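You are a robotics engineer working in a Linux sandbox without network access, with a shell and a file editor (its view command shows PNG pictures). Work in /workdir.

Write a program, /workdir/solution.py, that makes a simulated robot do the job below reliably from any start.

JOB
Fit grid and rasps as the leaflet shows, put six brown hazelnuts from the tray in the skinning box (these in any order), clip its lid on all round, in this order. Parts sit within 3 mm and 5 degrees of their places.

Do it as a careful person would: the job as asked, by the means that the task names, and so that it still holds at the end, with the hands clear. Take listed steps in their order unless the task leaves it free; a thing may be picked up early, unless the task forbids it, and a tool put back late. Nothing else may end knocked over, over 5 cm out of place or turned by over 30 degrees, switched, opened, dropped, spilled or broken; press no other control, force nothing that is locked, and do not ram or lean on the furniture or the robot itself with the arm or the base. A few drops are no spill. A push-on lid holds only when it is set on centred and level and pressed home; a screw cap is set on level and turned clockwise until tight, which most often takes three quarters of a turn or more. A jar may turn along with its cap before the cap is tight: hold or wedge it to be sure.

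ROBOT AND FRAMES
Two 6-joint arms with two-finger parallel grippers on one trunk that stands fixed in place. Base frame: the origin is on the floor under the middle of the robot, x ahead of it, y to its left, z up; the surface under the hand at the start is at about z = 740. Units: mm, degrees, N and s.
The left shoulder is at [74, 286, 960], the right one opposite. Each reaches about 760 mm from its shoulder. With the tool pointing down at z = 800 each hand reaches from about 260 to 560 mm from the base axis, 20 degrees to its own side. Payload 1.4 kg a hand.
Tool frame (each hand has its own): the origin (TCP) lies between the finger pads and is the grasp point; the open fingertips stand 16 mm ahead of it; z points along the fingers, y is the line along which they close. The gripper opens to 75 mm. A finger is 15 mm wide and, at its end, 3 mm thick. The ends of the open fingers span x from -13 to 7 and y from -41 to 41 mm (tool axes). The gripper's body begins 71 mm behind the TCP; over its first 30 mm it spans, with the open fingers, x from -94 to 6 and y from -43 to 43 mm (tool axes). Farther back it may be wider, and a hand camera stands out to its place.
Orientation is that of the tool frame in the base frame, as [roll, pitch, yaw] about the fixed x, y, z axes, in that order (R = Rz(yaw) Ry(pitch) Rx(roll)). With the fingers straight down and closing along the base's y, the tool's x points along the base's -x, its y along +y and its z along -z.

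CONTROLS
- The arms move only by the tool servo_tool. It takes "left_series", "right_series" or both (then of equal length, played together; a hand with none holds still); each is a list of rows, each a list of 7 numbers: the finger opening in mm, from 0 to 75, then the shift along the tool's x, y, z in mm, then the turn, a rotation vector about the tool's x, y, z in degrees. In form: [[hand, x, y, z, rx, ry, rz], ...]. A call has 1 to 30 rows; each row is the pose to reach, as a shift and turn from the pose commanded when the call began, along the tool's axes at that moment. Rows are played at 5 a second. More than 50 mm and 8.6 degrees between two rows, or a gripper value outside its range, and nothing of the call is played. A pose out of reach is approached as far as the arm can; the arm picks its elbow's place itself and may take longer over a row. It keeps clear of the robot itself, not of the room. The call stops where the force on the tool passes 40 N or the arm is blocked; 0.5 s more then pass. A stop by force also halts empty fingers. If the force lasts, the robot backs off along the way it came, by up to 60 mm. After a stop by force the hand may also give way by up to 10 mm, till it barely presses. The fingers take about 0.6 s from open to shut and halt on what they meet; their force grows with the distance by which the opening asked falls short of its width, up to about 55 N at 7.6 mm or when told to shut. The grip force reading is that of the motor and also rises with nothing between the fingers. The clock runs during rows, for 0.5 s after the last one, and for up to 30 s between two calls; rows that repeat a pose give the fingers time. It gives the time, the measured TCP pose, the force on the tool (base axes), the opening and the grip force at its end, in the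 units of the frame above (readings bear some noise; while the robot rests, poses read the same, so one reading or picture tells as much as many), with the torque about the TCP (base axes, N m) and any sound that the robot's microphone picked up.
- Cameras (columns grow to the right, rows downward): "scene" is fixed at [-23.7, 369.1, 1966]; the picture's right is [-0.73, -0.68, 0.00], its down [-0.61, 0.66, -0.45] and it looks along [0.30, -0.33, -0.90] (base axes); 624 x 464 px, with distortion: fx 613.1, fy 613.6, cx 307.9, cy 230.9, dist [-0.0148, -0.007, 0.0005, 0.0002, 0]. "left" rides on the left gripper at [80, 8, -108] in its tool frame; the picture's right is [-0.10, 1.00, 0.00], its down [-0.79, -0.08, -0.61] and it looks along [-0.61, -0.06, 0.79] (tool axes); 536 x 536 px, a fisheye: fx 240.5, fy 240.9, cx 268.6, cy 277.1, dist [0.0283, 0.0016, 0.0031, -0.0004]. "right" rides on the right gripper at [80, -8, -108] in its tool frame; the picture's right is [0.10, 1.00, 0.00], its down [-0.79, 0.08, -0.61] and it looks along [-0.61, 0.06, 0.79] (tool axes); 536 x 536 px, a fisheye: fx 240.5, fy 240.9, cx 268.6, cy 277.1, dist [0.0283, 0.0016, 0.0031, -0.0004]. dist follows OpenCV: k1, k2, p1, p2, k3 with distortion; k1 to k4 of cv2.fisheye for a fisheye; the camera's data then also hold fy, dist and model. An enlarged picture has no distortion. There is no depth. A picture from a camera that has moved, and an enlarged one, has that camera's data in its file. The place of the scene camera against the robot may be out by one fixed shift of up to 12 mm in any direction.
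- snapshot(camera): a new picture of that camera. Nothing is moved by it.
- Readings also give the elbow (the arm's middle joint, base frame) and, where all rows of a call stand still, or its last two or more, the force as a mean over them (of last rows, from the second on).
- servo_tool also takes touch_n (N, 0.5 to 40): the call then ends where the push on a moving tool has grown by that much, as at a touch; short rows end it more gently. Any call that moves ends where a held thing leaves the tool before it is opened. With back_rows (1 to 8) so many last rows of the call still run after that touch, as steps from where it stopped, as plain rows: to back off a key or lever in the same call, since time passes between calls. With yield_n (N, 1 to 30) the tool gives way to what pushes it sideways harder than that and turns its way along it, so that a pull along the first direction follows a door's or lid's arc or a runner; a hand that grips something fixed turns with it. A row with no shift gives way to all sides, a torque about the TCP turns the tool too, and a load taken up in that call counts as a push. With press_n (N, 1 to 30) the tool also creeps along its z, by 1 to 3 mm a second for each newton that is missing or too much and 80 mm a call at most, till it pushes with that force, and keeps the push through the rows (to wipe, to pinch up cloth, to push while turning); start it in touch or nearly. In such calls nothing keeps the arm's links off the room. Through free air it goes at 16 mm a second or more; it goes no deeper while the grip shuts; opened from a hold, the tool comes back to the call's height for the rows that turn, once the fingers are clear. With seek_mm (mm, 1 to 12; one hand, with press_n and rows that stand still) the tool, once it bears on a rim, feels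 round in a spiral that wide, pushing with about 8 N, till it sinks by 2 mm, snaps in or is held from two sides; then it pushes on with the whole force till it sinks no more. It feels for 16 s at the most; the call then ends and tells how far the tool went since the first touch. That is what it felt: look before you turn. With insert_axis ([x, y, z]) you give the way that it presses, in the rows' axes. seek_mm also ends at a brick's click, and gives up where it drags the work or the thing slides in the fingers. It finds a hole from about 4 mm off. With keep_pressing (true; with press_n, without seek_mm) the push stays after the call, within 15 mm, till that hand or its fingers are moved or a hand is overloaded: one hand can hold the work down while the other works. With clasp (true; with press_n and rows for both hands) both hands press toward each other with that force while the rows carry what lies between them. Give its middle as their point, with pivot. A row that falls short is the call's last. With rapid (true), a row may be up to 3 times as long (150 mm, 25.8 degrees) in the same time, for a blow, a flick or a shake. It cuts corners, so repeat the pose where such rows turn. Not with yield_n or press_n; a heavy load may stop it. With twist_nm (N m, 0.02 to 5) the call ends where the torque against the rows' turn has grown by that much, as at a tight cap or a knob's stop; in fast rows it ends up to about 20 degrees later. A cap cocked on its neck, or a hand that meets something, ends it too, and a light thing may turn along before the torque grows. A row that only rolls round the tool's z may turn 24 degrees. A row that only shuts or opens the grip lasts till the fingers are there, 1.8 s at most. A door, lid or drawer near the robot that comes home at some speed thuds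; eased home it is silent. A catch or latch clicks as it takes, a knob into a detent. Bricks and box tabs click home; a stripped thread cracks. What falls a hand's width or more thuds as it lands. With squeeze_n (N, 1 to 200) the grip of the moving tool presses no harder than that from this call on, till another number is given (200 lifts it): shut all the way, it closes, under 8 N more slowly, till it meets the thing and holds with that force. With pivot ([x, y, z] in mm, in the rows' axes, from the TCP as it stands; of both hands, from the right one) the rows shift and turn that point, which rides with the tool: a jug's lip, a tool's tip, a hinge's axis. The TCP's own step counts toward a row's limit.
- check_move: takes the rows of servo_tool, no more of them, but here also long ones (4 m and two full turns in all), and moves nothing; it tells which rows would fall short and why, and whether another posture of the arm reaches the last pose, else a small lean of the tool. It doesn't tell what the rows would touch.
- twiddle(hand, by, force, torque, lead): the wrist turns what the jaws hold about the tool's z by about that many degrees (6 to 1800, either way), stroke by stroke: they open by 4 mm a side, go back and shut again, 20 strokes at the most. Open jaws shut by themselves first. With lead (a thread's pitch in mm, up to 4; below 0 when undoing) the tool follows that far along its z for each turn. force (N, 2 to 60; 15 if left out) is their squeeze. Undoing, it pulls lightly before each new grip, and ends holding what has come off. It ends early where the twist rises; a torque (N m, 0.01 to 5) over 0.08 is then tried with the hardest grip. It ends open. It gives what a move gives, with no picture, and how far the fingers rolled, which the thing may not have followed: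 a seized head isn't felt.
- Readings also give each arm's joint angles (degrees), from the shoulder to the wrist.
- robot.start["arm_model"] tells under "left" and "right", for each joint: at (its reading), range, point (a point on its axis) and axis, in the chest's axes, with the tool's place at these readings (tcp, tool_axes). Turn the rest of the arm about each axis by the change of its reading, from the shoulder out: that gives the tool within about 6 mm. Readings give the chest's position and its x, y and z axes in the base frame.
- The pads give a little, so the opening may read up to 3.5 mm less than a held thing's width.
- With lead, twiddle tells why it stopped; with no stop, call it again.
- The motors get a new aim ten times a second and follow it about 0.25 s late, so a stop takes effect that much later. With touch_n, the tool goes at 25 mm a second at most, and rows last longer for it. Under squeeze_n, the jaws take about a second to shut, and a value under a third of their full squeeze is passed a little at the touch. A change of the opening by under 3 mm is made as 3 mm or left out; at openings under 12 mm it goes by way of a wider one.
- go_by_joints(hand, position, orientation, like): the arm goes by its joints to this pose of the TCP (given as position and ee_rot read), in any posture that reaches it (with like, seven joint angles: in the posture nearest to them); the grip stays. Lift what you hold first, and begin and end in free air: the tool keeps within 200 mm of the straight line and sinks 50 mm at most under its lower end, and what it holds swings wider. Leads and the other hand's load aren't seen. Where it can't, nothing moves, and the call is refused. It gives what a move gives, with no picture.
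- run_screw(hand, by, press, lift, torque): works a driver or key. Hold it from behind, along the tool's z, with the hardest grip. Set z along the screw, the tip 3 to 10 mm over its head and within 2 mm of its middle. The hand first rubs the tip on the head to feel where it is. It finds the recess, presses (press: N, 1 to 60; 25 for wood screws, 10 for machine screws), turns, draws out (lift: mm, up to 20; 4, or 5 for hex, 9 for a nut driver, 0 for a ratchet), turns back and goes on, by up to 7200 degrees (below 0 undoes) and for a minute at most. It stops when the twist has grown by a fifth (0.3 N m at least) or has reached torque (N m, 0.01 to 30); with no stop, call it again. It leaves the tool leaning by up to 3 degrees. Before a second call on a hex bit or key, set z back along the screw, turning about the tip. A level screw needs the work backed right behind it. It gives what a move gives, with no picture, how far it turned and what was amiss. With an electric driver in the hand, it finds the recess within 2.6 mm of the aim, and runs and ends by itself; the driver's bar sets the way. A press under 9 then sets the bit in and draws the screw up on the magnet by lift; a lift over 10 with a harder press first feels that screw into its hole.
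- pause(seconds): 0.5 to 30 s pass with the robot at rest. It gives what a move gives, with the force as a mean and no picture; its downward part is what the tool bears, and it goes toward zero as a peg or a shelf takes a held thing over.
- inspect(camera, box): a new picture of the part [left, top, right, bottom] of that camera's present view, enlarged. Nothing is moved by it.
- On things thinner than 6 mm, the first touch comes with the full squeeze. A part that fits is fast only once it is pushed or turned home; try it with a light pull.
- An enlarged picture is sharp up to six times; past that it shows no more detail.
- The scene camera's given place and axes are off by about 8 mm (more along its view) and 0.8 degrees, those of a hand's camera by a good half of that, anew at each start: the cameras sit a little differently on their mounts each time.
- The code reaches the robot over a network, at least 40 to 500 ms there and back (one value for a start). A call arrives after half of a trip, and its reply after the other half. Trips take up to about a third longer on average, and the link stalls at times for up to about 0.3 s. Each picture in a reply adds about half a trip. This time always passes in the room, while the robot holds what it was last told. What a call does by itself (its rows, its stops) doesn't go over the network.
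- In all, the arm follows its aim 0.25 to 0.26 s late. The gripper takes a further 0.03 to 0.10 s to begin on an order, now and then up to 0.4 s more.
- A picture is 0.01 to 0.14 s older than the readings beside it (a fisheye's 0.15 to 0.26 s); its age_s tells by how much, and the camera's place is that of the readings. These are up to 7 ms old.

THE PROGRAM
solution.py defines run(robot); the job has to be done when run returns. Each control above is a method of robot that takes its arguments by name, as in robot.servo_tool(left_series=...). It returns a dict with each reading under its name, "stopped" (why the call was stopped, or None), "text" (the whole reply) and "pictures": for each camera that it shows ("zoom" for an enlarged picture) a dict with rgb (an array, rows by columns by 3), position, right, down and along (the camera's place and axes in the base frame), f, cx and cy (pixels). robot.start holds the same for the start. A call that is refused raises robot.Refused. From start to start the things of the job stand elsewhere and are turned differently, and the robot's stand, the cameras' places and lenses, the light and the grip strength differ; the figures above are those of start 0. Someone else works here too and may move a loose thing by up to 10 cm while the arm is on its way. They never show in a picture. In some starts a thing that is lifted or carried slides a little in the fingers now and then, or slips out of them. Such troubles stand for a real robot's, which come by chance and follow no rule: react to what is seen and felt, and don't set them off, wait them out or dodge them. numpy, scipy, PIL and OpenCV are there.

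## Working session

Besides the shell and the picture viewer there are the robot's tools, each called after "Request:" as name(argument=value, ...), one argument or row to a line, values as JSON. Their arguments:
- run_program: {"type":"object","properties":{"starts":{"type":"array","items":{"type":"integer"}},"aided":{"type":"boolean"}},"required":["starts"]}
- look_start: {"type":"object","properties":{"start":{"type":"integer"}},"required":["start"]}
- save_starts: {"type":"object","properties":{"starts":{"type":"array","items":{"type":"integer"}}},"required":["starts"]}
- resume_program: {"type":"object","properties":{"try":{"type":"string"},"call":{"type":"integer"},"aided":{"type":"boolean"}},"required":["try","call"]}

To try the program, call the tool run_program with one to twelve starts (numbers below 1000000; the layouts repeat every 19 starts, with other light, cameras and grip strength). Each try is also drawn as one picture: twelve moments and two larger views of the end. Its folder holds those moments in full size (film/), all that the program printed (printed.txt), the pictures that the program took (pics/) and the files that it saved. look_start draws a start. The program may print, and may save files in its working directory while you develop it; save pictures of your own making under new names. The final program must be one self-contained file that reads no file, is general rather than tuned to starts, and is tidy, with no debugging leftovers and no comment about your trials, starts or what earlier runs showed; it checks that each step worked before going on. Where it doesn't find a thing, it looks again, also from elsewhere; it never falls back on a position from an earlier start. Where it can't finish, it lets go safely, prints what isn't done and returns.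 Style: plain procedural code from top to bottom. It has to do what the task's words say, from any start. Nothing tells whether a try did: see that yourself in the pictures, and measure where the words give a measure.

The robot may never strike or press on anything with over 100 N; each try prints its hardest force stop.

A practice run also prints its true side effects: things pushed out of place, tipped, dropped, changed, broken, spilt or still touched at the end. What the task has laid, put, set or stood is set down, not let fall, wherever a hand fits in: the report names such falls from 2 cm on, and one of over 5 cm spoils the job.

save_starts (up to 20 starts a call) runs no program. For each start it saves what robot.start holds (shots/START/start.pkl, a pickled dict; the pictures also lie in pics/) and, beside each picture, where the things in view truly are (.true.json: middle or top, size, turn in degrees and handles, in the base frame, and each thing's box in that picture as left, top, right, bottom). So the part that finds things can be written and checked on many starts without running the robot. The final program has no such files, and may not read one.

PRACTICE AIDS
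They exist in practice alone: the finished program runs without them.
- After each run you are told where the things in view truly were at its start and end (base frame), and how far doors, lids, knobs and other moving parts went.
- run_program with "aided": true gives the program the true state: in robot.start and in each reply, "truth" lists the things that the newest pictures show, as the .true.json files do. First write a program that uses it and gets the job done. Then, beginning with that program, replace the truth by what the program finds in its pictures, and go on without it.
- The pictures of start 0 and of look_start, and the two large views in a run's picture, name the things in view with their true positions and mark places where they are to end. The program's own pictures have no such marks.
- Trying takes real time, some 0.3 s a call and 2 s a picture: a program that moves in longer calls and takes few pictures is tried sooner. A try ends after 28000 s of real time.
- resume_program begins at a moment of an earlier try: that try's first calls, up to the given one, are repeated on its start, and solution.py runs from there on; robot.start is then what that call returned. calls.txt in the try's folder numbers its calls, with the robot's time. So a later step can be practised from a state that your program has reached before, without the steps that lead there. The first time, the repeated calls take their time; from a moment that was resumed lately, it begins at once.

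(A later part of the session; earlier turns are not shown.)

```bash
cd /workdir && cat src/c_vision.py src/d_arm.py
```

```text
# ------------------------------------------------------------------ fitting a shape to a picture

def project(picture, points):
    """Pixels of points given in the camera's frame."""
    x, y, z = np.moveaxis(np.asarray(points, float), -1, 0)
    if picture.get("model") == "fisheye":
        radius = np.hypot(x, y) + 1e-9
        angle = np.arctan2(radius, z)
        scale = angle * np.polyval([*picture["dist"][::-1], 1], angle ** 2) / radius
    else:
        scale = 1 / np.maximum(z, 1e-3)
    return np.stack([x * scale * picture["f"] + picture["cx"],
                     y * scale * picture.get("fy", picture["f"]) + picture["cy"]], -1)


def in_picture(picture, pixels, margin=3):
    height, width = picture["rgb"].shape[:2]
    inside = np.all((pixels > margin) & (pixels < (width - 1 - margin, height - 1 - margin)), axis=-1)
    if picture.get("model") == "fisheye":
        inside &= norm(pixels - (picture["cx"], picture["cy"]), axis=-1) < 0.485 * width - margin
    return inside


def sample(image, pixels):
    count = pixels.size // 2
    rows = np.resize(pixels.astype(np.float32), (1 + count // 1000, 1000, 2))
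    values = cv2.remap(image, rows, None, cv2.INTER_LINEAR, borderMode=cv2.BORDER_REPLICATE)
    return values.reshape((-1,) + image.shape[2:])[:count].reshape(pixels.shape[:-1] + image.shape[2:])


def ramp(value, low, high):
    return np.clip((value - low) / (high - low), 0, 1)


def likeness(rgb, colour):
    """How much each pixel has the given colour, from 0 to 1."""
    r, g, b = np.moveaxis(rgb.astype(np.float32) + 4, -1, 0)
    if colour == "teal":
        return ramp(np.minimum(g, b) / r, 1.15, 1.4)
    if colour == "orange":
        r = r * (1 + 0.22 * ramp(r, 235, 259))
        return ramp(b / r, 0.56, 0.38) * ramp(g / r, 0.78, 0.66) * ramp(r, 50, 90)
    if colour == "glare":
        return ramp(r, 235, 252) * ramp(b / r, 0.9, 0.8)
    if colour == "warm":
        return np.maximum(likeness(rgb, "orange"), 0.6 * likeness(rgb, "glare"))
    if colour == "brown":
        return ramp((g + b) / r, 1.7, 1.25)
    if colour == "reddish":
        return ramp(g / r, 0.79, 0.68)
    if colour == "dark":
        return ramp(np.maximum(r, b), 130, 90) * ramp(abs(r - b), 45, 25)
    if colour == "walnut":
        return ramp(g, 95, 65) * ramp(g / r, 0.92, 0.84) * ramp(r - b, 110, 80)
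    if colour == "pale":
        return ramp(b / r, 0.64, 0.82)
    return ramp(b / r, 0.45, 1.0)


def colour_map(picture, colour):
    if colour not in picture:
        picture[colour] = likeness(cv2.blur(picture["rgb"], (3, 3)), colour)
    return picture[colour]


def blocked(eye, points, solids, reach=1.0):
    """Whether the rays from the eye to the points (times reach) pass through one of the solids."""
    hit = np.zeros(len(points), bool)
    for faces in solids:
        rate = (points - eye) @ faces[:, :3].T
        at = -(faces[:, :3] @ eye + faces[:, 3]) / np.where(rate == 0, 1e-12, rate)
        enter = np.where(rate < 0, at, 0).max(1)
        leave = np.where(rate >= 0, at, reach).min(1)
        hit |= enter < np.minimum(leave, reach)
    return hit


def visible_edges(picture, model, T, screens=(), outline_only=False):
    """The pieces of edge that the camera sees of a model at pose T. Screens are solids in the camera's frame."""
    eye = inv(T)[:3, 3]
    middle, half, first, second = (model[key] for key in ("middle", "half", "first", "second"))
    ray = middle - eye
    facing = [(normal * ray).sum(1) < 0 for normal in (first, second)]
    out = unit(np.cross(half, ray))
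    out[(out * (first + second)).sum(1) < 0] *= -1
    outline = facing[0] != facing[1]
    inner = (facing[0] | facing[1]) & (outline | ((first * second).sum(1) < 0.5))
    for end in (-0.7, 0.7):
        at = middle + end * half
        outline[outline] = ~blocked(eye, (at + 0.8 * out)[outline], model["faces"], 9.0)
        if not outline_only and not model["clear"]:
            inner[inner] = ~blocked(eye, (at + 0.2 * (first + second))[inner], model["faces"])
    keep = outline if outline_only else outline | inner | ~first.any(1)
    keep = keep & in_picture(picture, project(picture, apply(T, middle)), 5)
    for end in (-1, 1):
        keep[keep] = ~blocked(np.zeros(3), apply(T, (middle + end * half)[keep]), screens)
    middle, half, out = middle[keep], half[keep], out[keep]
    pixel = project(picture, apply(T, middle))
    along = (project(picture, apply(T, middle + half)) - project(picture, apply(T, middle - half))) / 2
    across = unit(along[:, ::-1] * (1, -1))
    scale = ((project(picture, apply(T, middle + out)) - pixel) * across).sum(1)
    motion = np.moveaxis(project(picture, apply(T @ step_pose(0.01 * np.eye(6)), middle)) - pixel, 0, -1) * 100
    return dict(pixel=pixel, along=along, across=across * np.sign(scale)[:, None], scale=abs(scale),
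                motion=motion, outline=outline[keep], veiled=blocked(np.zeros(3), apply(T, middle), picture["veil"]))


def edge_candidates(picture, model, edges, reach):
    """For each piece, the offsets (pixels) and strengths of the four best steps in colour across it."""
    offsets = np.arange(-reach - 3, reach + 3.1, 0.5)
    spots = (edges["pixel"][:, None, None] + offsets[:, None, None] * edges["across"][:, None, None]
             + np.linspace(-0.7, 0.7, 9)[:, None] * edges["along"][:, None, None])
    profile = sample(picture["float"], spots).mean(2)
    slope = profile[:, 7:-3] + profile[:, 6:-4] - profile[:, 4:-6] - profile[:, 3:-7]
    strength = norm(slope, axis=2) / 3
    weight = strength / (strength + 4)
    haze = 0.75 * profile.min((1, 2)) * (edges["veiled"] & (not model["clear"]))
    like = likeness(profile - haze[:, None, None], model["colour"])
    inside, outside = like[:, :-10], like[:, 10:]
    if model["clear"]:
        weight *= np.where(edges["outline"][:, None], 0.6 + 0.4 * ramp(inside - outside, 0, 0.1), 0.6)
    else:
        weight *= np.where(edges["outline"][:, None], 0.05 + 0.3 * inside + 0.65 * ramp(inside - outside, 0, 0.6),
                           0.5 * np.minimum(inside, outside))
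    before, here, after = strength[:, :-2], strength[:, 1:-1], strength[:, 2:]
    weight = weight[:, 1:-1] * ((here > before) & (here >= after) & (here > 1.0))
    place = offsets[6:-6] + 0.25 * (after - before) / np.maximum(2 * here - before - after, 1e-6)
    best = np.argsort(-weight, axis=1)[:, :4]
    return np.clip(np.take_along_axis(place, best, 1), -99, 99), np.take_along_axis(weight, best, 1)


def refine(picture, model, T, cover, screens=(), reaches=(4.0, 3.0, 2.0, 1.2, 1.2)):
    """Pulls a pose (model to camera) onto the picture's edges. Gives it, its covariance and the share found."""
    start, prior = T, inv(cover)
    for reach in reaches:
        edges = visible_edges(picture, model, T, screens)
        if len(edges["pixel"]) < 8:
            return dict(T=T, share=0.0)
        scale = np.median(edges["scale"])
        place, weight = edge_candidates(picture, model, edges, max(2, round(reach * scale)))
        J = np.einsum("nij,ni->nj", edges["motion"], edges["across"])
        step, gone = np.zeros(6), step_of(inv(start) @ T)
        for width in np.geomspace(max(0.6 * reach * scale, 1.0), max(0.25 * reach * scale, 0.8), 6):
            miss = place - (J @ step)[:, None]
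            vote = weight * np.exp(-0.5 * (miss / width) ** 2)
            trust = vote.sum(1) / (vote.sum(1) + 0.15)
            pull = (vote * miss).sum(1) / (vote.sum(1) + 1e-9)
            information = J.T @ (J * trust[:, None]) / width ** 2
            step += np.linalg.solve(information + prior, J.T @ (trust * pull) / width ** 2 - prior @ (gone + step))
        T = T @ step_pose(step)
    found = vote.max(1) > 0.12
    counted = edges["outline"] & (found | ~edges["veiled"]) | model["clear"]
    cover = inv(information + np.eye(6) / 400)
    return dict(T=T, bias=cover @ prior @ (gone + step), cover=cover, merit=found.sum() * found.mean() ** 2,
                share=found[counted].sum() / max(counted.sum(), 12), edges=edges, found=found)


def search(picture, model, T, spread, screens=(), rounds=(12.0, 6.0, 3.0)):
    """Moves a pose within the spread (six columns of steps) till its outline encloses the model's colour."""
    random, model = np.random.default_rng(0), model.get("rough", model)
    like = colour_map(picture, model["colour"])
    mean, cover, score = np.zeros(6), np.eye(6), -1.0
    for blur in rounds:
        here = mean
        edges = visible_edges(picture, model, T @ step_pose(spread @ here), screens, True)
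        if len(edges["pixel"]) < 8:
            return T, -1.0
        size = max(1.0, blur * np.median(edges["scale"]) / 2)
        soft = cv2.GaussianBlur(like, (0, 0), size * 0.8)
        for _ in range(4):
            tries = random.multivariate_normal(mean, cover, 400)
            spots = edges["pixel"] + np.einsum("nij,kj->kni", edges["motion"] @ spread, tries - here)
            gain = sample(soft, spots - size * edges["across"]) - sample(soft, spots + size * edges["across"])
            scores = gain.mean(1) - 0.003 * (tries ** 2).sum(1)
            best = tries[np.argsort(-scores)[:30]]
            mean, cover, score = best.mean(0), 0.7 * np.cov(best.T) + 0.3 * cover, scores.max()
    return T @ step_pose(spread @ mean), score


def in_view(picture, points, screens=()):
    """The pixels of points of the room, and whether the picture shows them."""
    rays = apply(inv(picture["pose"]), points)
    pixels = project(picture, rays)
    shown = in_picture(picture, pixels)
    shown[shown] = ~blocked(np.zeros(3), rays[shown], [*picture["grippers"], *screens])
    return pixels, shown


def find_nuts(pictures, places, colour, least=0.4):
    """Those of the places at which a ball of the colour stands out from what is round it, the clearest first."""
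    scores = np.zeros(len(places))
    turn = np.arange(0, 360, 30)[:, None, None]
    for picture in pictures:
        shown = in_view(picture, places, solids_of(things.keys() & RASPS, picture["pose"], 3))[1]
        rays = apply(inv(picture["pose"]), places[shown])
        across = unit(np.cross(rays, (0, 1, 0)))
        circle = cos(turn) * across + sin(turn) * unit(np.cross(rays, across))
        like = colour_map(picture, colour)
        core, inner, outer = (sample(like, project(picture, rays + radius * circle)) for radius in (3, 6.5, 10.5))
        contrast = 0.5 * (inner - outer).mean(0) + 0.5 * np.quantile(inner - outer, 0.35, axis=0)
        scores[shown] = np.maximum(scores[shown], contrast * ramp((core + inner).mean(0), 0.9, 1.2))
    found = []
    while scores.max() > least:
        near = norm(places - places[scores.argmax()], axis=1)
        found.append(places[(near < 5) & (scores > 0.85 * scores.max())].mean(0))
        scores[near < 13] = 0
    return found


# ------------------------------------------------------------------ the arms and their errors

LOWEST = np.array([-120.0, -80.0, 24.0, -85.0, -85.0, -115.0])
HIGHEST = np.array([120.0, 110.0, 165.0, 85.0, 85.0, 115.0])
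FOOT = {hand: shift(60, 300 * side, 960) for hand, side in SIDE.items()}
STIFFNESS = np.array([80.0, 80.0, 80.0, 10.0, 10.0, 10.0])  # N m per radian
FRICTION = np.array([0.1, 0.29, 0.19, 0.18, 0.2, 0.13])  # degrees by which a joint trails its command
WRIST_TO_TOOL = DOWN @ shift(44, 0, 166.3)

# Expected value and spread of each kind of error in an arm's readings.
ARM_ERRORS = dict(zero=([0] * 6, [1.2, 1.5, 1.5, 3, 3, 3]),
                  sag=([0, 0.03, 0.02, 0.5, 0.8, 0], [0.01, 0.08, 0.1, 0.3, 0.5, 0.01]),
                  play=([0] * 6, [0.1, 0.08, 0.1, 0.2, 0.2, 0.25]),
                  foot=([0, 0, 0, 0, -0.6, 0], [7, 7, 7, 0.5, 0.5, 0.01]),
                  camera=([0] * 6, [4, 4, 4, 0.4, 0.4, 0.4]))
RASPS = ("first rasp", "second rasp")
UNKNOWNS = [*itertools.product(SIDE, ARM_ERRORS), "box", "grid", "lid", *RASPS, "rack", "tray", "nut"]
SLOT = {key: slice(6 * k, 6 * k + 6) for k, key in enumerate(UNKNOWNS)}


def links(q):
    """Frames of the elbow, the forearm's end, the wrist and the tool on the arm's foot."""
    q = np.moveaxis(np.asarray(q, float), -1, 0)
    elbow = spin(Z, q[0]) @ shift(20) @ spin(Y, q[1]) @ shift(z=264) @ spin(Y, q[2] - 90)
    forearm = elbow @ shift(245, 0, 60) @ spin(Y, q[3] - 90)
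    wrist = forearm @ shift(z=-74) @ spin(X, q[4]) @ spin(Z, q[5])
    return elbow, forearm, wrist, wrist @ WRIST_TO_TOOL


def solve_joints(T):
    """Joint angles for tool poses on the arm's foot; out of reach, the elbow's angle lies beyond its range."""
    wrist = T @ inv(WRIST_TO_TOOL)
    swing = angle_of(wrist[..., 0, 3], wrist[..., 1, 3])
    W = shift(-20) @ spin(Z, -swing) @ wrist
    pitch = angle_of(W[..., 2, 2], W[..., 0, 2])
    roll = angle_of(np.hypot(W[..., 2, 2], W[..., 0, 2]), -W[..., 1, 2])
    out, up = W[..., 0, 3] + 74 * sin(pitch), W[..., 2, 3] + 74 * cos(pitch)
    forearm = np.hypot(245, 60)
    bend = np.degrees(np.arccos(np.clip((out ** 2 + up ** 2 - 264 ** 2 - forearm ** 2) / (528 * forearm), -1, 1)))
    shoulder = angle_of(up, out) - angle_of(264 + forearm * cos(bend), forearm * sin(bend))
    elbow = bend + angle_of(245, 60)
    return np.stack([swing, shoulder, elbow, pitch + 180 - shoulder - elbow, roll,
                     angle_of(W[..., 1, 1], W[..., 1, 0])], -1)


def joint_errors(hand, q, errors):
    """How far the joints truly stand from their readings: zero error, play, and sag under the arm's weight."""
    upper, fore = q[..., 1], q[..., 1] + q[..., 2] - 90
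    pitch = fore + q[..., 3] - 90
    wrist = 0.23 * cos(pitch) - (1.01 + 0.48 * cos(q[..., 4])) * sin(pitch)
    elbow = wrist + 4.65 * cos(fore) + 1.35 * sin(fore)
    load = np.stack([0 * upper, elbow + 7.7 * sin(upper), elbow, wrist, -0.48 * sin(q[..., 4]) * cos(pitch),
                     0 * upper], -1)
    return sum(errors[..., SLOT[hand, kind]] * factor for kind, factor in (("zero", 1), ("play", 1), ("sag", load)))


def foot_pose(hand, errors=None):
    return FOOT[hand] @ step_pose((state["errors"] if errors is None else errors)[..., SLOT[hand, "foot"]])


def true_links(hand, q=None, errors=None):
    q = arms[hand]["q"] if q is None else np.asarray(q, float)
    errors = state["errors"] if errors is None else errors
    return [foot_pose(hand, errors) @ link for link in links(q + joint_errors(hand, q, errors))]


def tool_pose(hand, q=None, errors=None):
    return true_links(hand, q, errors)[-1]


def camera_mount(hand, errors=None):
    return arms[hand]["mount"] @ step_pose((state["errors"] if errors is None else errors)[..., SLOT[hand, "camera"]])


def camera_pose(hand, q=None, errors=None):
    return tool_pose(hand, q, errors) @ camera_mount(hand, errors)


def joints_for(hand, T):
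    """The readings at which the tool truly stands at these poses."""
    q = solve_joints(inv(foot_pose(hand)) @ T)
    return q - joint_errors(hand, q - joint_errors(hand, q, state["errors"]), state["errors"])


def pushing(hand, T, force):
    """The command with which the soft arm stands at pose T while its fingertips push with the force."""
    q = joints_for(hand, T)
    tips = apply(tool_pose(hand, q + 0.01 * np.eye(7, 6, -1)), [(0, 0, 14)])[:, 0]
    torque = np.degrees(tips[1:] - tips[0]) @ force / 10
    return q + np.degrees(torque / STIFFNESS)


def joint_room(q):
    return np.minimum(q - LOWEST, HIGHEST - q).min(-1)


# ------------------------------------------------------------------ one Kalman filter for arms and things

def reset(key, spread, value=0.0):
    slot = SLOT[key]
    state["errors"][slot] = value
    state["cover"][slot, :] = state["cover"][:, slot] = 0
    state["cover"][slot, slot] = np.diag(np.square(spread))


def pose_of(name, errors=None):
    """Pose of a hand or a thing in the room."""
    errors = state["errors"] if errors is None else errors
    if name in SIDE:
        return tool_pose(name, errors=errors)
    T = things[name]["T"] @ step_pose(errors[..., SLOT[name]])
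    return pose_of(things[name]["carrier"], errors) @ T if things[name]["carrier"] else T


def believe(name, T, spread, carrier=None):
    """Takes a thing to be at a pose, give or take the spread, and to move with its carrier from now on."""
    things.setdefault(name, {}).update(T=inv(pose_of(carrier)) @ T if carrier else T, carrier=carrier)
    reset(name, spread)


def loosen(name, spread, about=None):
    """Allows that a thing has moved by the spread, given along its own axes or those of another pose."""
    frame = np.eye(4) if about is None else inv(pose_of(name)) @ about
    steps = step_of(frame @ step_pose(np.diag(spread)) @ inv(frame))
    state["cover"][SLOT[name], SLOT[name]] += steps.T @ steps


def forget_play(hand, kept):
    slot = SLOT[hand, "play"]
    state["errors"][slot] *= kept
    state["cover"][slot, :] *= kept
    state["cover"][:, slot] *= kept
    state["cover"][slot, slot] += (1 - kept ** 2) * np.diag(np.square(ARM_ERRORS["play"][1]))


def linearise(predict, errors, T=None):
    """The step from T to the predicted pose, and how it changes with each error."""
    poses = predict(errors + 0.01 * np.eye(len(errors) + 1, len(errors), -1))
    steps = step_of(inv(poses[0] if T is None else T) @ poses)
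    return steps[0], (steps[1:] - steps[0]).T * 100


def uncertainty(predict):
    H = linearise(predict, state["errors"])[1]
    return H @ state["cover"] @ H.T


def absorb(predict, fit, limit=40.0):
    """Corrects the estimate by a fitted pose, unless the two disagree by more than chance allows."""
    afar = (norm(fit["T"][:3, 3]) / 300) ** 3 * np.diag([1, 1, 1, 0.2, 0.2, 0.2])
    noise = 2 * fit["cover"] + np.diag([0.2, 0.2, 0.35, 0.15, 0.15, 0.08]) ** 2 + afar ** 2
    errors = state["errors"]
    for _ in range(3):
        miss, H = linearise(predict, errors, fit["T"])
        news = fit["bias"] - miss + H @ (errors - state["errors"])
        weight = inv(H @ state["cover"] @ H.T + noise)
        gain = state["cover"] @ H.T @ weight
        errors = state["errors"] + gain @ news
    fit["surprise"] = news @ weight @ news
    if fit["surprise"] < limit:
        cover = state["cover"] - gain @ H @ state["cover"]
        state.update(errors=errors, cover=(cover + cover.T) / 2)
    return fit["surprise"] < limit
```

```bash
cd /workdir && cat src/e_room.py src/f_move.py
```

```text
# ------------------------------------------------------------------ room to move

def walls(a, b, thickness, height):
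    return ([((s * (a - thickness), s * a), (-b, b), (0, height)) for s in (1, -1)]
            + [((-a, a), (s * (b - thickness), s * b), (0, height)) for s in (1, -1)])


BULK = dict(box=walls(85, 55, 3, 70) + [((-85, 85), (-55, 55), (0, 15))],
            grid=[((-63, 63), (-50.5, 50.5), (0, 11)), ((-6.5, 6.5), (-6.5, 6.5), (0, 48))],
            rasp=[((-2, 2), (-51, 51), (0, 56)), ((2, 22), (-2, 2), (30, 56))],
            lid=[((-90, 90), (-60, 60), (0, 10)), ((-119, 119), (-28, 28), (2, 8)), ((-45, 45), (-89, 89), (2, 8)),
                 ((-30, 30), (-7, 7), (10, 34))],
            rack=[((-55, 55), (-40, 40), (0, 38))],
            tray=walls(90, 75, 10, 16),
            nut=[((-7, 7), (-7, 7), (-7, 7))])
STAND = (np.eye(4), ((-300, 135), (-450, 450), (0, 895)))
FOREARM = ((0, 275), (-40, 40), (25, 95))
WRIST = ((-35, 105), (-40, 40), (-105, 30))
GRIPPER = [((-97, 7), (-45, 45), (-125, -62)), ((-72, -16), (-28, 28), (-195, -125)), ((0, 97), (-20, 20), (-130, -102))]


def kind_of(name):
    return name.split()[-1]


def spaced(first, last, spacing):
    return np.linspace(first, last, 2 + int(np.max(norm(np.subtract(last, first), axis=-1)) / spacing))


def skin(first, last, spacing):
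    """Points on the four sides between two four-cornered cross-sections."""
    return np.vstack([spaced(section[k - 1], section[k], spacing)[1:]
                      for section in spaced(first, last, spacing) for k in range(4)])


def block_skin(xs, ys, zs, spacing):
    return skin(*(block((x,), ys, zs)[[0, 1, 3, 2]] for x in xs), spacing)


def hand_points(gap):
    parts = [block_skin(*sides, 20) for sides in GRIPPER]
    for finger in finger_sections(gap):
        parts += [skin(finger[0], finger[2], 5), skin(finger[2], finger[3], 9)]
    return np.vstack(parts)


def hand_blocks(tool, gap):
    slices = [np.linspace(finger[0], finger[3], 5)[k:k + 2].reshape(-1, 3)
              for finger in finger_sections(gap) for k in range(4)]
    return [(tool, sides) for sides in GRIPPER + [np.c_[part.min(0), part.max(0)] for part in slices]]


def arm_blocks(hand, q=None):
    elbow, forearm, _, tool = true_links(hand, q)
    return [(elbow, FOREARM), (forearm, WRIST)] + hand_blocks(tool, arms[hand]["gap"])


def thing_blocks(name, T=None):
    return [(pose_of(name) if T is None else T, sides) for sides in BULK[kind_of(name)]]


def obstacles(*without):
    """Blocks, each with its frame, that a hand must keep off: the stand, the table, the leaflet and the things."""
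    leaflet = [(state["leaflet"] @ spin(Y, 32), ((0, 200), (-600, 600), (-100, 340)))] if "leaflet" in state else []
    return ([STAND, (shift(z=TABLE), ((-2000, 2000), (-2000, 2000), (-500, 0)))] + leaflet
            + [part for name in things if name not in without for part in thing_blocks(name)]
            + [(shift(*nut), BULK["nut"][0]) for nut in state["nuts"]])


def distance_to(points, blocks):
    """For each set of points, the least distance (up to 40 mm) to any of the blocks."""
    least = np.full(points.shape[:-2], 40.0)
    for T, sides in blocks:
        low, high = np.sort(sides).T
        beyond = abs(apply(inv(T @ shift(*(low + high) / 2)), points)) - (high - low) / 2
        least = np.minimum(least, np.maximum(np.maximum(beyond[..., 0], beyond[..., 1]), beyond[..., 2]).min(-1))
    return least


def thing_points(name):
    return np.vstack([block_skin(*sides, 12) for sides in BULK[kind_of(name)]])


def carrier_of(name):
    return things[name]["carrier"] if name in things else None


def held_by(carrier):
    return [name for name in things if carrier_of(name) == carrier]


def in_box():
    return ["box"] + held_by("box")


def free_hands():
    return [hand for hand in SIDE if not held_by(hand)]


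def clearance(hand, q, gap, blocks, load=()):
    points = np.vstack([hand_points(gap)] + [apply(inv(tool_pose(hand)) @ pose_of(name), thing_points(name))
                                             for name in load])
    _, forearm, _, tool = true_links(hand, q)
    return distance_to(np.concatenate([apply(tool, points), apply(forearm, block_skin(*WRIST, 40))], -2), blocks)


def awkwardness(hand, poses, gap, blocks, cost=0.0, most=400):
    """Adds to each pose's cost for nearness to joint limits and to obstacles; infinite where it can't be taken.
    After repeated setbacks chance is added, so that the same way isn't tried again."""
    q = joints_for(hand, poses)
    room = joint_room(q)
    cost = cost + np.where(room > 0, 20 / (abs(room) + 4), np.inf) + (q[:, 4] / 50) ** 2
    cost = cost + np.random.default_rng(state["setbacks"]).uniform(0, max(0, state["setbacks"] - 1), len(cost))
    best = np.argsort(cost)[:min(most, np.isfinite(cost).sum())]
    total = np.full(len(poses), np.inf)
    if len(best):
        free = clearance(hand, q[best], gap, blocks)
        total[best] = cost[best] + np.where(free > 1.5, 12 / np.maximum(free, 1.5), np.inf)
    return total


# ------------------------------------------------------------------ moving

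def require(condition, complaint):
    if not condition:
        raise RuntimeError(complaint)


def take_readings(reply):
    for hand, arm in arms.items():
        roll, pitch, yaw = reply[hand + "_ee_rot"]
        read = shift(*reply[hand + "_position"]) @ spin(Z, yaw) @ spin(Y, pitch) @ spin(X, roll)
        arm.update(read=read, q=solve_joints(inv(FOOT[hand]) @ read), gap=reply[hand + "_finger_gap"],
                   force=np.array(reply[hand + "_ft_force"]))


def picture_pose(picture):
    T = shift(*picture["position"])
    T[:3, :3] = Rotation.from_matrix(np.array([picture[axis] for axis in ("right", "down", "along")]).T).as_matrix()
    return T


def begin(robot):
    things.clear()
    arms.update(left={}, right={})
    state.clear()
    state.update(robot=robot, errors=np.zeros(6 * len(SLOT)), cover=np.eye(6 * len(SLOT)), sounds="", nuts=[],
                 surveys=0, setbacks=0, calibrated=False, delivered=0, filled=False, snapped=False)
    take_readings(robot.start)
    for hand, arm in arms.items():
        lens = robot.start["pictures"][hand]
        arm.update(aim=arm["q"], trim=0.0, opening=min(arm["gap"], 75.0), lens=lens,
                   mount=inv(arm["read"]) @ picture_pose(lens))
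        for kind, (value, spread) in ARM_ERRORS.items():
            reset((hand, kind), spread, value)


def play(hand, path, openings=None, **options):
    """Plays rows of joint angles and rests at the last. Tells whether they were played to their end."""
    arm = arms[hand]
    openings = np.broadcast_to(arm["opening"] if openings is None else openings, len(path))
    rows = np.c_[openings, path][[*range(len(path)), -1]]
    for part in np.array_split(rows, 1 + len(rows) // 22):
        steps = step_of(inv(links(arm["aim"])[-1]) @ links(part[:, 1:])[-1])
        reply = state["robot"].servo_tool(**{hand + "_series": np.c_[part[:, 0], steps].tolist()}, **options)
        take_readings(reply)
        state["sounds"] += "".join(line for line in reply["text"].splitlines() if line.startswith("heard"))
        forget_play(hand, 0.85 * np.exp(-abs(part[-1, 1:] - arm["aim"]).max() / 20))
        arm.update(aim=arm["q"] if reply["stopped"] else part[-1, 1:], opening=part[-1, 0])
        if reply["stopped"]:
            return False
    return True


def straight(start, end, pace):
    """Poses along a straight line, at most pace millimetres apart."""
    step = step_of(inv(start) @ end)
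    rows = 1 + int(max(norm(step[:3]) / pace, norm(step[3:]) / min(7.5, pace / 2)))
    return start @ step_pose(np.linspace(0, step, rows + 1)[1:])


def follow(hand, poses):
    """Goes through poses from where the tool really stands, leading each joint by its friction. Gives the miss."""
    arm, path = arms[hand], joints_for(hand, poses)
    require(joint_room(path).min() > -3, "a pose is out of the arm's reach")
    aims = path + arm["trim"] + FRICTION * np.clip((path[-1] - arm["q"]) / 0.15, -1, 1)
    require(play(hand, np.vstack([joint_path([arm["aim"], aims[0]]), aims[1:], aims[-1:]])), "the arm was stopped")
    miss = (tool_pose(hand) - poses[-1])[:3, 3]
    if norm(miss) < 3.5:
        arm["trim"] = np.clip(0.9 * arm["trim"] + 0.3 * (path[-1] - arm["q"]), -0.4, 0.4)
    return miss


def slide(hand, T, pace=10.0):
    return follow(hand, straight(tool_pose(hand), T, pace))


def settle(hand, T, tolerance=1.5):
    for _ in range(3):
        if norm(slide(hand, T)) < tolerance:
            return


def press_down(hand, T, force):
    return play(hand, np.linspace(arms[hand]["aim"], pushing(hand, T, -force * UP), 6)[1:])


def set_fingers(hand, opening, **options):
    play(hand, [arms[hand]["aim"]] * 2, opening, **options)


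def joint_path(corners):
    """Rows along straight lines in joint space, each within the limits of a row."""
    path = []
    for start, end in zip(corners, corners[1:]):
        tool = links(np.linspace(start, end, 31))[-1]
        steps = step_of(inv(tool[:-1]) @ tool[1:]) * 30
        rows = 1 + int(max(norm(steps[:, :3], axis=1).max() / 28, norm(steps[:, 3:], axis=1).max() / 7.5))
        path += list(np.linspace(start, end, rows + 1)[1:])


def travel(hand, T):
    """Takes a hand, with what it holds, to a pose by the lowest way that keeps clear of everything."""
    start, end, load = arms[hand]["aim"], joints_for(hand, T), held_by(hand)
    require(joint_room(end) > -3, "a pose is out of the arm's reach")
    blocks, gap = obstacles(*load) + arm_blocks(OTHER[hand]), max(arms[hand]["gap"], arms[hand]["opening"])
    ends = clearance(hand, [start, end], gap, blocks, load)
    random = np.random.default_rng(0)
    for size in np.linspace(0, 1, 60):
        detours = size * (random.uniform(0, 1, (2, 1)) * (0, -70, 25, 20, 0, 0) + random.normal(0, 10, (2, 6)))
        corners = np.clip(np.linspace(start, end, 9)[[1, 7]] + detours, LOWEST - 3, HIGHEST + 3)
        path = joint_path([start, *corners, end] if size else [start, end])
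        fine = np.vstack([(np.vstack([start, path[:-1]]) + path) / 2, path])
        away = norm(links(fine)[-1][:, None, :3, 3] - links([start, end])[-1][:, :3, 3], axis=2)
        if np.all(clearance(hand, fine, gap, blocks, load) > np.minimum(18, (ends - 3 + away / 8).min(1))):
            require(play(hand, path), "the arm was stopped on its way")
            return
    raise RuntimeError("no free way was found for the arm")


LOOKOUTS = ((330, 200, 990, 0), (430, 90, 985, 22), (460, 330, 995, 14))


def lookout(hand, k):
    x, y, z, tilt = LOOKOUTS[k]
    return shift(x, y * SIDE[hand], z) @ spin(Y, -tilt) @ DOWN


def park(hand):
    """Takes a hand out of the other's way; with a load it stays over the table."""
    T = lookout(hand, 0) if held_by(hand) else tool_pose(hand, (40 * SIDE[hand], 0, 105, 65, 0, 0))
    if norm(step_of(inv(T) @ tool_pose(hand))) > 20:
        travel(hand, T)
```

```bash
cd /workdir && cat src/g_look.py src/h_find.py
```

```text
# ------------------------------------------------------------------ looking

def take_picture(hand, points=None, margin=12):
    """A picture from a hand's camera, enlarged round the given points of the room where that gains detail."""
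    lens, picture = arms[hand]["lens"], None
    if points is not None:
        pixels = project(lens, apply(inv(camera_pose(hand)), points))
        centre = np.array([lens["cx"], lens["cy"]])
        low, high = np.clip([pixels.min(0) - margin, pixels.max(0) + margin], centre - 200, centre + 200)
        half = max((high - low).max() / 2, 40)
        middle = np.clip((low + high) / 2, centre - 200 + half, centre + 200 - half)
        if half < 160:
            box = [int(v) for v in (*(middle - half), *(middle + half))]
            picture = state["robot"].inspect(camera=hand, box=box)["pictures"]["zoom"]
    picture = picture or state["robot"].snapshot(camera=hand)["pictures"][hand]
    camera = camera_pose(hand)
    grippers = [faces_of(apply(inv(camera) @ tool_pose(owner), solid)) for owner in SIDE
                for solid in finger_solids(arms[owner]["gap"]) + [block((-100, 8), (-62, 62), (-200, -58))]]
    return situate(dict(picture, hand=hand, q=arms[hand]["q"], grippers=grippers,
                        float=picture["rgb"].astype(np.float32)))


def situate(picture):
    """Notes in a picture where, by the present estimate, its camera stood and where the box's walls veil it."""
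    camera = camera_pose(picture["hand"], picture["q"])
    picture.update(pose=camera, veil=solids_of(things.keys() & {"box"}, camera))
    return picture


def solids_of(names, camera, margin=0.0):
    return [faces_of(apply(inv(camera) @ T, block(*sides))) - (0, 0, 0, margin)
            for name in names for T, sides in thing_blocks(name)]


def model_of(name):
    return things[name].get("model", MODELS[kind_of(name)])


def screens_for(picture, name):
    """The solids, in the camera's frame, that may hide a thing: the two grippers and the other parts."""
    others = [other for other in things if other != name and kind_of(other) in ("grid", "rasp", "rack", "lid")]
    box = solids_of(things.keys() & {"box"}, picture["pose"], 2.0) if name in RASPS else []
    return picture["grippers"] + solids_of(others, picture["pose"]) + box


def measure(picture, name, least=0.62):
    """Fits a thing to a picture near where it is expected, and corrects the estimate. Gives the fit's merit."""
    def predict(errors):
        return inv(camera_pose(picture["hand"], picture["q"], errors)) @ pose_of(name, errors)

    model, screens = model_of(name), screens_for(picture, name)
    cover = uncertainty(predict) + np.diag([0.7, 0.7, 0.7, 0.3, 0.3, 0.3]) ** 2
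    poses = [predict(state["errors"])]
    if norm(poses[0][:3, 3]) > picture["f"]:
        model = model.get("rough", model)
    if np.trace(cover) > 8:
        poses.append(search(picture, model, poses[0], np.linalg.cholesky(cover), screens)[0])
    reaches = (2.5, 2, 1.2, 1.2) if "rough" in model else (4, 3, 2, 1.2, 1.2)
    fit = max((refine(picture, model, T, cover, screens, reaches) for T in poses), key=lambda fit: fit["share"])
    return fit["merit"] if fit["share"] > least and absorb(predict, fit) else 0


def picture_of(hand, *names):
    return take_picture(hand, np.vstack([apply(pose_of(name), model_of(name)["corners"]) for name in names]))


def track(picture, name):
    """Measures a thing that may have been nudged along the table, alone or with the box."""
    mover = "box" if things[name]["carrier"] == "box" else name
    for spread in (0.4, 4.0):
        before = state["cover"].copy()
        loosen(mover, spread * np.array([1, 1, 0, 0, 0, 0.6]), shift(*pose_of(mover)[:3, 3]))
        if measure(picture, name):
            return True
        state["cover"] = before
    return False


def spots_on(name, a, b, height):
    return apply(pose_of(name), block(np.arange(-a, a + 1, 1.5), np.arange(-b, b + 1, 1.5), (height,)))


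def track_nut(picture, colour):
    found = find_nuts([picture], spots_on("nut", 10, 10, 0), colour)
    if found:
        believe("nut", shift(*found[0]), np.ones(6))
    return bool(found)


def is_hidden(picture, name):
    T = inv(picture["pose"]) @ pose_of(name)
    return len(visible_edges(picture, model_of(name), T, screens_for(picture, name), True)["pixel"]) < 14


def find_again(hand, *names):
    """Measures things in one new picture. Tells whether the first of them is there, as far as can be seen."""
    picture = picture_of(hand, *names)
    if names == ("nut",):
        return any(track_nut(picture, colour) for colour in ("brown", "reddish"))
    return [track(picture, name) for name in names][0] or is_hidden(picture, names[0])


def find_camera(hand):
    """Measures where the camera sits on its mount, from a picture of the fingertips."""
    def predict(errors):
        return inv(camera_mount(hand, errors))

    picture = take_picture(hand, apply(tool_pose(hand), block((-30, 7), (-48, 48), (-25, 16))))
    model = make_model("dark", finger_solids(arms[hand]["gap"]), piece=4.0)
    T = predict(state["errors"])
    screens = [faces_of(apply(T, block((-100, 8), (-70, 70), (-130, -22))))]
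    cover = uncertainty(predict) + np.diag([0.5, 0.5, 0.5, 0.05, 0.05, 0.05]) ** 2
    T = search(picture, model, T, np.linalg.cholesky(cover), screens, (5, 2.5))[0]
    fit = refine(picture, model, T, cover, screens, (2, 1.2, 0.8, 0.8))
    return fit["share"] > 0.75 and absorb(predict, fit)


def view(T, hands=SIDE, roll=None):
    """Takes a camera close to a pose, straight above it or with the wrist rolled as told. Gives the hand."""
    yaw, tilt, lean, back = combinations(range(0, 360, 15), range(-20, 50, 10), (-20, 0, 20), (90, 120, 160, 220, 300))
    place = T[:2, 3]
    poses = shift(*place, TABLE + 35) @ pinch(yaw, tilt, 16) @ spin(X, lean) @ shift(-30, 0, -back)
    choices = []
    for hand in hands:
        cost = abs(back - 110) / 30 + np.where(poses[:, 2, 3] > TABLE + 110, 0, np.inf)
        if roll is None:
            cost += norm((poses @ camera_mount(hand))[:, :2, 3] - place, axis=1) / 15
        else:
            cost += ((joints_for(hand, poses)[:, 5] - roll) / 30) ** 2
        cost = awkwardness(hand, poses, arms[hand]["opening"], obstacles(), cost)
        choices.append((cost.min(), hand, cost.argmin()))
    cost, hand, k = min(choices)
    require(np.isfinite(cost), "no camera can get near enough")
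    park(OTHER[hand])
    travel(hand, poses[k])
    return hand


# ------------------------------------------------------------------ finding the things

FLAT = np.array([1, 1, 0.02, 0.02, 0.02, 0.8])
FREE = np.ones(6)
VOXEL = 4.0
SPACE = np.stack(np.meshgrid(np.arange(100, 900, VOXEL), np.arange(-600, 760, VOXEL),
                             TABLE + np.arange(0, 116, VOXEL), indexing="ij"), -1).astype(np.float32)


def filled(xs, ys, zs, spacing):
    return block(*(np.linspace(low, high, 1 + int(np.ceil((high - low) / spacing))) for low, high in (xs, ys, zs)))


def outline(a, b, z, spacing):
    corners = block((-a, a), (-b, b), (z,))[[0, 1, 3, 2]]
    return np.vstack([spaced(corners[k - 1], corners[k], spacing)[1:-1] for k in range(4)])


def probes(colour, height, inside, outside):
    """Points that have a thing's colour and points round it that have not; each group weighs the same."""
    weights = [np.full(len(group), sign / len(group) / len(groups))
               for sign, groups in ((1, inside), (-1, outside)) for group in groups]
    return dict(colour=colour, height=height, points=np.vstack(inside + outside), weights=np.concatenate(weights))


def on_hinges(xs, ys):
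    return np.vstack([apply(hinge, block(xs, half * np.array(ys), (1,))) for hinge, half in HINGES])


PROBES = dict(
    grid=probes("teal", 10, [outline(58, 46, 10, 16), filled((-40, 40), (-30, 30), (10, 10), 20)],
                [outline(71, 58, 10, 16)]),
    lid=probes("teal", 24, [on_hinges((4, 18), (-0.7, 0.7)), on_hinges((11,), (-0.6, -0.2, 0.2, 0.6)),
                            filled((-26, 26), (0, 0), (16, 30), 14)],
               [outline(65, 35, 8, 25), on_hinges((34,), (-0.5, 0.5)), on_hinges((12,), (-1.3, 1.3))]),
    box=probes("pale", 32, [outline(79, 49, 66, 20), outline(79, 49, 4, 20)],
               [outline(97, 67, 70, 20), outline(93, 63, 0, 20)]),
    tray=probes("pale", 8, [outline(82, 67, 12, 20), outline(70, 55, 4, 20)], [outline(98, 83, 12, 20)]),
    rack=probes("walnut", 8, [outline(50, 35, 8, 14), filled((-30, 30), (-20, 20), (8, 8), 20)],
                [outline(62, 47, 8, 14)]),
    leaflet=probes("pale", 16, [filled((8, 8), (-200, 200), (8, 8), 20),
                                apply(spin(Y, 35), block((0,), (-200, 200), (30, 60, 90, 120)))],
                   [filled((-12, -12), (-200, 200), (0, 0), 20), block((0, 20, 40), (-225, 225), (0,))]))


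def sightlines(picture):
    """Notes where each point of the space lies in a picture, and whether a gripper or its load hides it."""
    loads = solids_of(held_by("left") + held_by("right"), situate(picture)["pose"], 5)
    coarse = SPACE[::3, ::3, ::3]
    shown = in_view(picture, coarse.reshape(-1, 3) + VOXEL, loads)[1].reshape(coarse.shape[:3])
    picture.update(shown=shown[np.ix_(*(np.arange(n) // 3 for n in SPACE.shape[:3]))],
                   pixels=project(picture, apply(inv(picture["pose"]), SPACE)).astype(np.float32))
    return picture


def evidence(pictures, colour):
    """For each point of the space over the table, how well the pictures agree that it has the colour."""
    total, count, least = 0.0, 0.0, 1.0
    for picture in pictures:
        like = sample(cv2.GaussianBlur(colour_map(picture, colour), (0, 0), 1.2), picture["pixels"])
        total, count = total + like * picture["shown"], count + picture["shown"]
        least = np.minimum(least, np.where(picture["shown"], like, 1))
    doubt = np.maximum(0.3, min(2, len(pictures)) - count)
    return (0.7 * total + 0.3 * least * count + 0.5 * doubt * (colour == "pale")) / (count + doubt)


def scatter(spots, weights, count):
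    """Upright poses, turned at random, on spots drawn by their weights."""
    random, chance = np.random.default_rng(0), weights.ravel().astype(float) ** 4 + 1e-9
    spots = spots.reshape(-1, 3)[random.choice(len(chance), count, p=chance / chance.sum())]
    return shift(*spots.T) @ spin(Z, random.uniform(0, 360, count))


def climb(rate, poses, freedom, least, most, symmetric=False):
    """Improves the best poses by ever smaller random steps. Gives the distinct ones that rate above the least."""
    random, scores = np.random.default_rng(0), rate(poses)
    for count, size in ((800, 9), (500, 7), (300, 5), (200, 4), (200, 3), (150, 2), (150, 2), (150, 1)):
        poses = poses[np.argsort(-scores)[:count]]
        steps = random.normal(0, size, (16 * len(poses), 6)) * freedom
        steps[::16] = 0
        tries = np.repeat(poses, 16, 0) @ step_pose(steps)
        scores = rate(tries).reshape(-1, 16)
        poses, scores = tries[16 * np.arange(len(poses)) + scores.argmax(1)], scores.max(1)
    found = []
    while len(found) < most and scores.max() > least:
        found.append(poses[scores.argmax()])
        alike = (poses[:, :3, :2] * found[-1][:3, :2]).sum((1, 2))
        near = norm((poses - found[-1])[:, :3, 3], axis=1) < 15
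        scores[near & ((abs(alike) if symmetric else alike) > 1.9)] = least
    return found


def guesses(kind, pictures, heights=(0,), freedom=(1, 1, 0, 0, 0, 0.8)):
    """The likeliest poses of a thing that stands at one of the heights, clear of the large things on the table."""
    def rate(poses):
        cells = np.rint((apply(poses, probe["points"]) - SPACE[0, 0, 0]) / VOXEL).astype(int)
        cells = np.ravel_multi_index(np.moveaxis(cells, -1, 0), volume.shape, "clip")
        scores = volume.ravel()[cells] @ probe["weights"]
        for place in taken:
            scores *= norm((poses - place)[:, :3, 3] * (1, 1, 8), axis=1) > 90
        if kind == "leaflet":
            away = (poses - pose_of("box"))[:, :3, 3]
            scores *= (poses[:, 0, 0] > 0.8) & ((away * poses[:, :3, 0]).sum(1) > 45) & (norm(away, axis=1) < 380)
        return scores

    probe = PROBES[kind]
    taken = [pose_of(name) for name in ("grid", "lid", "box", "tray")
             if name != kind and name in things and not things[name]["carrier"]]
    volume = evidence(pictures, probe["colour"])
    poses = [scatter(SPACE[:, :, 0] + height * UP, volume[:, :, round((height + probe["height"]) / VOXEL)], 60000)
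             for height in heights]
    return climb(rate, np.concatenate(poses), freedom, 0.15, 8 if kind == "tray" else 4, True)


def silhouette(picture, name):
    mask = np.zeros(picture["rgb"].shape[:2], np.uint8)
    for T, sides in thing_blocks(name):
        pixels = project(picture, apply(inv(picture["pose"]) @ T, block_skin(*sides, 25)))
        cv2.fillConvexPoly(mask, cv2.convexHull(np.clip(pixels, -9999, 9999).round().astype(np.int32)), 1)
    return cv2.dilate(mask, np.ones((3, 3)))


def rasp_guesses(pictures, others):
    """The poses at which a rasp explains most orange that the other rasps don't, and covers least else."""
    def rate(poses):
        total = 0.0
        for picture, gain in zip(pictures, gains):
            local = inv(picture["pose"]) @ poses
            facing = abs(unit(np.einsum("nji,nj->ni", local[:, :3, :3], local[:, :3, 3])))
            for points, areas in parts:
                total += sample(gain, project(picture, apply(local, points))).mean(1) * (facing @ areas)
        lowest = apply(poses, block((0,), (-51, 51), (-28, 28)))[..., 2].min(1) - TABLE
        resting = ramp(lowest, -14, 0) * (0.7 + 0.3 * ramp(lowest, 25, 9))
        return total * resting * (0.8 + 0.2 * ramp(tilt_of(poses), 30, 0))

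    parts = [(filled((0, 0), (-46, 46), (-23, 23), 12), (5712, 224, 408)),
             (filled((8, 19), (0, 0), (6, 24), 10), (0, 400, 80))]
    gains = []
    for picture in pictures:
        orange = colour_map(picture, "orange")
        hidden = np.max([silhouette(picture, "box")] + [colour_map(picture, c) for c in ("dark", "walnut", "glare")], 0)
        gain = orange - (1 - orange) ** 2 * (1.6 - 1.1 * hidden)
        for other in others:
            gain = np.minimum(gain, 1 - silhouette(picture, other))
        gains.append(np.pad(cv2.GaussianBlur(gain, (0, 0), 1.0)[1:-1, 1:-1], 1))
    poses = scatter(SPACE, evidence(pictures, "orange"), 24000)
    poses[:12000] = poses[:12000] @ spin(Y, np.tile((0, 0, -90, 56), 3000))
    poses[12000:, :3, :3] = Rotation.random(12000, 0).as_matrix()
    found = climb(rate, poses, FREE, 800, 3)
    if found:
        flips = np.array(found)[:, None] @ step_pose(np.c_[np.zeros((4, 3)), 180 * np.eye(4, 3)])
        found = climb(rate, np.repeat(flips.reshape(-1, 4, 4), 5, 0), 0.4 * FREE, 800, 4)
    return [T @ shift(z=-28) for T in found]


def remeasure(picture, name):
    """Measures a thing in a picture that was taken earlier, in another posture."""
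    forget_play(picture["hand"], 0)
    merit = measure(situate(picture), name, 0.62 if "box" in things else 0.85)
    forget_play(picture["hand"], 0)
    return merit


def settle_on(name, pictures, poses, spread, witness=None):
    """Believes the pose at which most edges of a thing, or of what rides on it, are found. Tells whether any are."""
    def estimate():
        return {key: state[key].copy() for key in ("errors", "cover")}, {key: dict(things[key]) for key in things}

    def restore(errors, beliefs):
        state.update({key: errors[key].copy() for key in errors})
        things.clear()
        things.update({key: dict(beliefs[key]) for key in beliefs})

    results = [(25, estimate())]
    for T in poses:
        believe(name, T, spread)
        nearest = sorted(pictures, key=lambda picture: norm((picture["pose"] - T)[:3, 3]))[:5]
        merit = sum(remeasure(picture, witness or name) for picture in nearest)
        results.append((merit * 0.97 ** len(results), estimate()))
        restore(*results[0][1])
    best = max(results, key=lambda result: result[0])
    restore(*best[1])
    return best is not results[0]


def survey_pictures():
    """Pictures of the whole table from three places with each hand; each survey takes them from other places."""
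    pictures, random = [], np.random.default_rng(state["surveys"])
    for hand in SIDE:
        park(OTHER[hand])
        if not held_by(hand):
            arms[hand]["opening"] = 75.0
        for k in range(len(LOOKOUTS)):
            travel(hand, shift(*random.uniform(-20, 30, 2) * (state["surveys"] > 0)) @ lookout(hand, k))
            pictures.append(take_picture(hand))
    state["surveys"] += 1
    return [sightlines(picture) for picture in pictures]


def align_cameras(pictures):
    """Makes the first pictures agree with each other, by the lid and the grid that stand out in each of them."""
    for name in ("lid", "grid"):
        for picture in pictures:
            if settle_on(name, [picture], guesses(name, [picture])[:1], (30, 30, 0.2, 0.1, 0.1, 6)):
                break
        for other in pictures:
            if name in things and other is not picture:
                remeasure(other, name)
        for picture in pictures:
            sightlines(picture)


def as_before(name, poses):
    """The pose that a thing had, and new poses turned the way round that is nearest to it."""
    if name not in things:
        return poses
    before = pose_of(name)
    return [before] + [T @ spin(Z, 180 * (T[:3, 0] @ before[:3, 0] < 0)) for T in poses]


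def lay_in_box(name):
    """Lets a part ride with the box if it lies over it."""
    if np.all(abs(apply(inv(pose_of("box")) @ pose_of(name), (0, 0, 20))[:2]) < (85, 55)):
        believe(name, pose_of(name), FREE, "box")


def find_box(pictures):
    witness = "lid" if "lid" in in_box() else "box"
    poses = guesses("box", pictures) + (guesses("lid", pictures, (65,)) if witness == "lid" else [])
    poses = [upright(T) for T in as_before("box", poses)]
    found = settle_on("box", pictures, poses, 5 * FLAT, witness)
    if witness == "lid" and not found:
        del things["lid"]
    require(found, "the box isn't found")


def find_flat_part(name, pictures):
    if not settle_on(name, pictures, as_before(name, guesses(name, pictures)), 5 * FLAT):
        require(settle_on(name, pictures, guesses(name, pictures, (8, 28, 48, 68), FREE), 4 * FREE),
                f"the {name} isn't found")
    lay_in_box(name)


def find_surroundings(pictures):
    """Finds the tray, by the nuts in it, and the rack and the leaflet, which the hands have to keep off."""
    def nuts_in(T):
        spots = apply(T, filled((-75, 75), (-60, 60), (9, 9), 3))
        return sum(len(find_nuts(pictures, spots, colour)) for colour in ("reddish", "dark"))

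    trays = guesses("tray", pictures)
    counts = [nuts_in(T) for T in trays]
    trays = [T @ spin(Z, yaw) for T, count in zip(trays, counts) for yaw in (0, 90) if count >= max(3, *counts) - 1]
    found = settle_on("tray", pictures, as_before("tray", trays[:4]), 5 * FLAT)
    for T in guesses("rack", pictures)[:1]:
        believe("rack", upright(T), FLAT)
    for T in guesses("leaflet", pictures)[:1]:
        state["leaflet"] = upright(T)
    require(found or "tray" in things, "the tray isn't found")


def find_rasps(pictures):
    """Finds the loose rasps, each in turn with the other set aside, first from afar and then from close by."""
    def guess(name):
        poses = rasp_guesses(pictures, (things.keys() & RASPS) - {name})
        require(poses, f"the {name} isn't found")
        believe(name, poses[0], 4 * FREE)
        return poses

    loose = [name for name in RASPS if not carrier_of(name)]
    for name in loose:
        things.pop(name, None)
    for name in loose + loose[:-1]:
        guess(name)
    if state["calibrated"]:
        for name, roll in itertools.product(loose, (None, 50)):
            hand = view(pose_of(name), free_hands(), roll)
            pictures = pictures + [sightlines(take_picture(hand))]
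        for name in loose:
            require(settle_on(name, pictures, guess(name), 3 * FREE), f"the {name} isn't found")
            lay_in_box(name)


def check_box():
    """Looks into the box, from more sides if need be, and forgets the parts that aren't where they were put."""
    pictures, missing = [], set(held_by("box"))
    for name in held_by("box"):
        seats = [pose_of("box") @ seat for seat in SEATS[kind_of(name)] if is_seated(name, seat)]
        believe(name, seats[0] if seats else pose_of(name), 2 * FREE, "box")
    for roll in (None, 60, -60):
        pictures.append(picture_of(view(pose_of("box"), free_hands(), roll), "box"))
        require(track(pictures[-1], "box"), "the box isn't where it was")
        missing -= {name for name in held_by("box") if measure(situate(pictures[-1]), name)}
        if not missing and all(is_seated(name) for name in held_by("box")):
            break
    for name in missing:
        del things[name]
    return pictures[0]


def survey():
    """Looks over the whole table and finds every thing that no hand holds."""
    pictures = survey_pictures()
    if "box" not in things:
        align_cameras(pictures)
    find_box(pictures)
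    find_surroundings(pictures)
    if held_by("box") and "lid" not in in_box():
        pictures.append(sightlines(check_box()))
    for name in ("grid", "lid"):
        if not carrier_of(name):
            find_flat_part(name, pictures)
    find_rasps([sightlines(picture) for picture in pictures])
    if "table" not in state:
        points = np.vstack([apply(pose_of(name), thing_points(name)) for name in things])
        state["table"] = ConvexHull(points[:, :2]).equations


def calibrate():
    """Learns each arm's errors from close looks at the grid and the box with the wrist rolled both ways."""
    for hand in SIDE:
        for kind in ("zero", "sag", "foot"):
            reset((hand, kind), ARM_ERRORS[kind][1], state["errors"][SLOT[hand, kind]])
        arms[hand]["opening"] = 16
        seen = [measure(picture_of(view(pose_of(name), [hand], roll), name), name) > 0
                for name, roll in (("grid", 0), ("box", -60), ("box", 60), ("grid", 30))]
        require(find_camera(hand) + sum(seen) > 3, f"the {hand} camera doesn't find the things from close by")
    state["calibrated"] = True
    del state["table"]
    survey()
```

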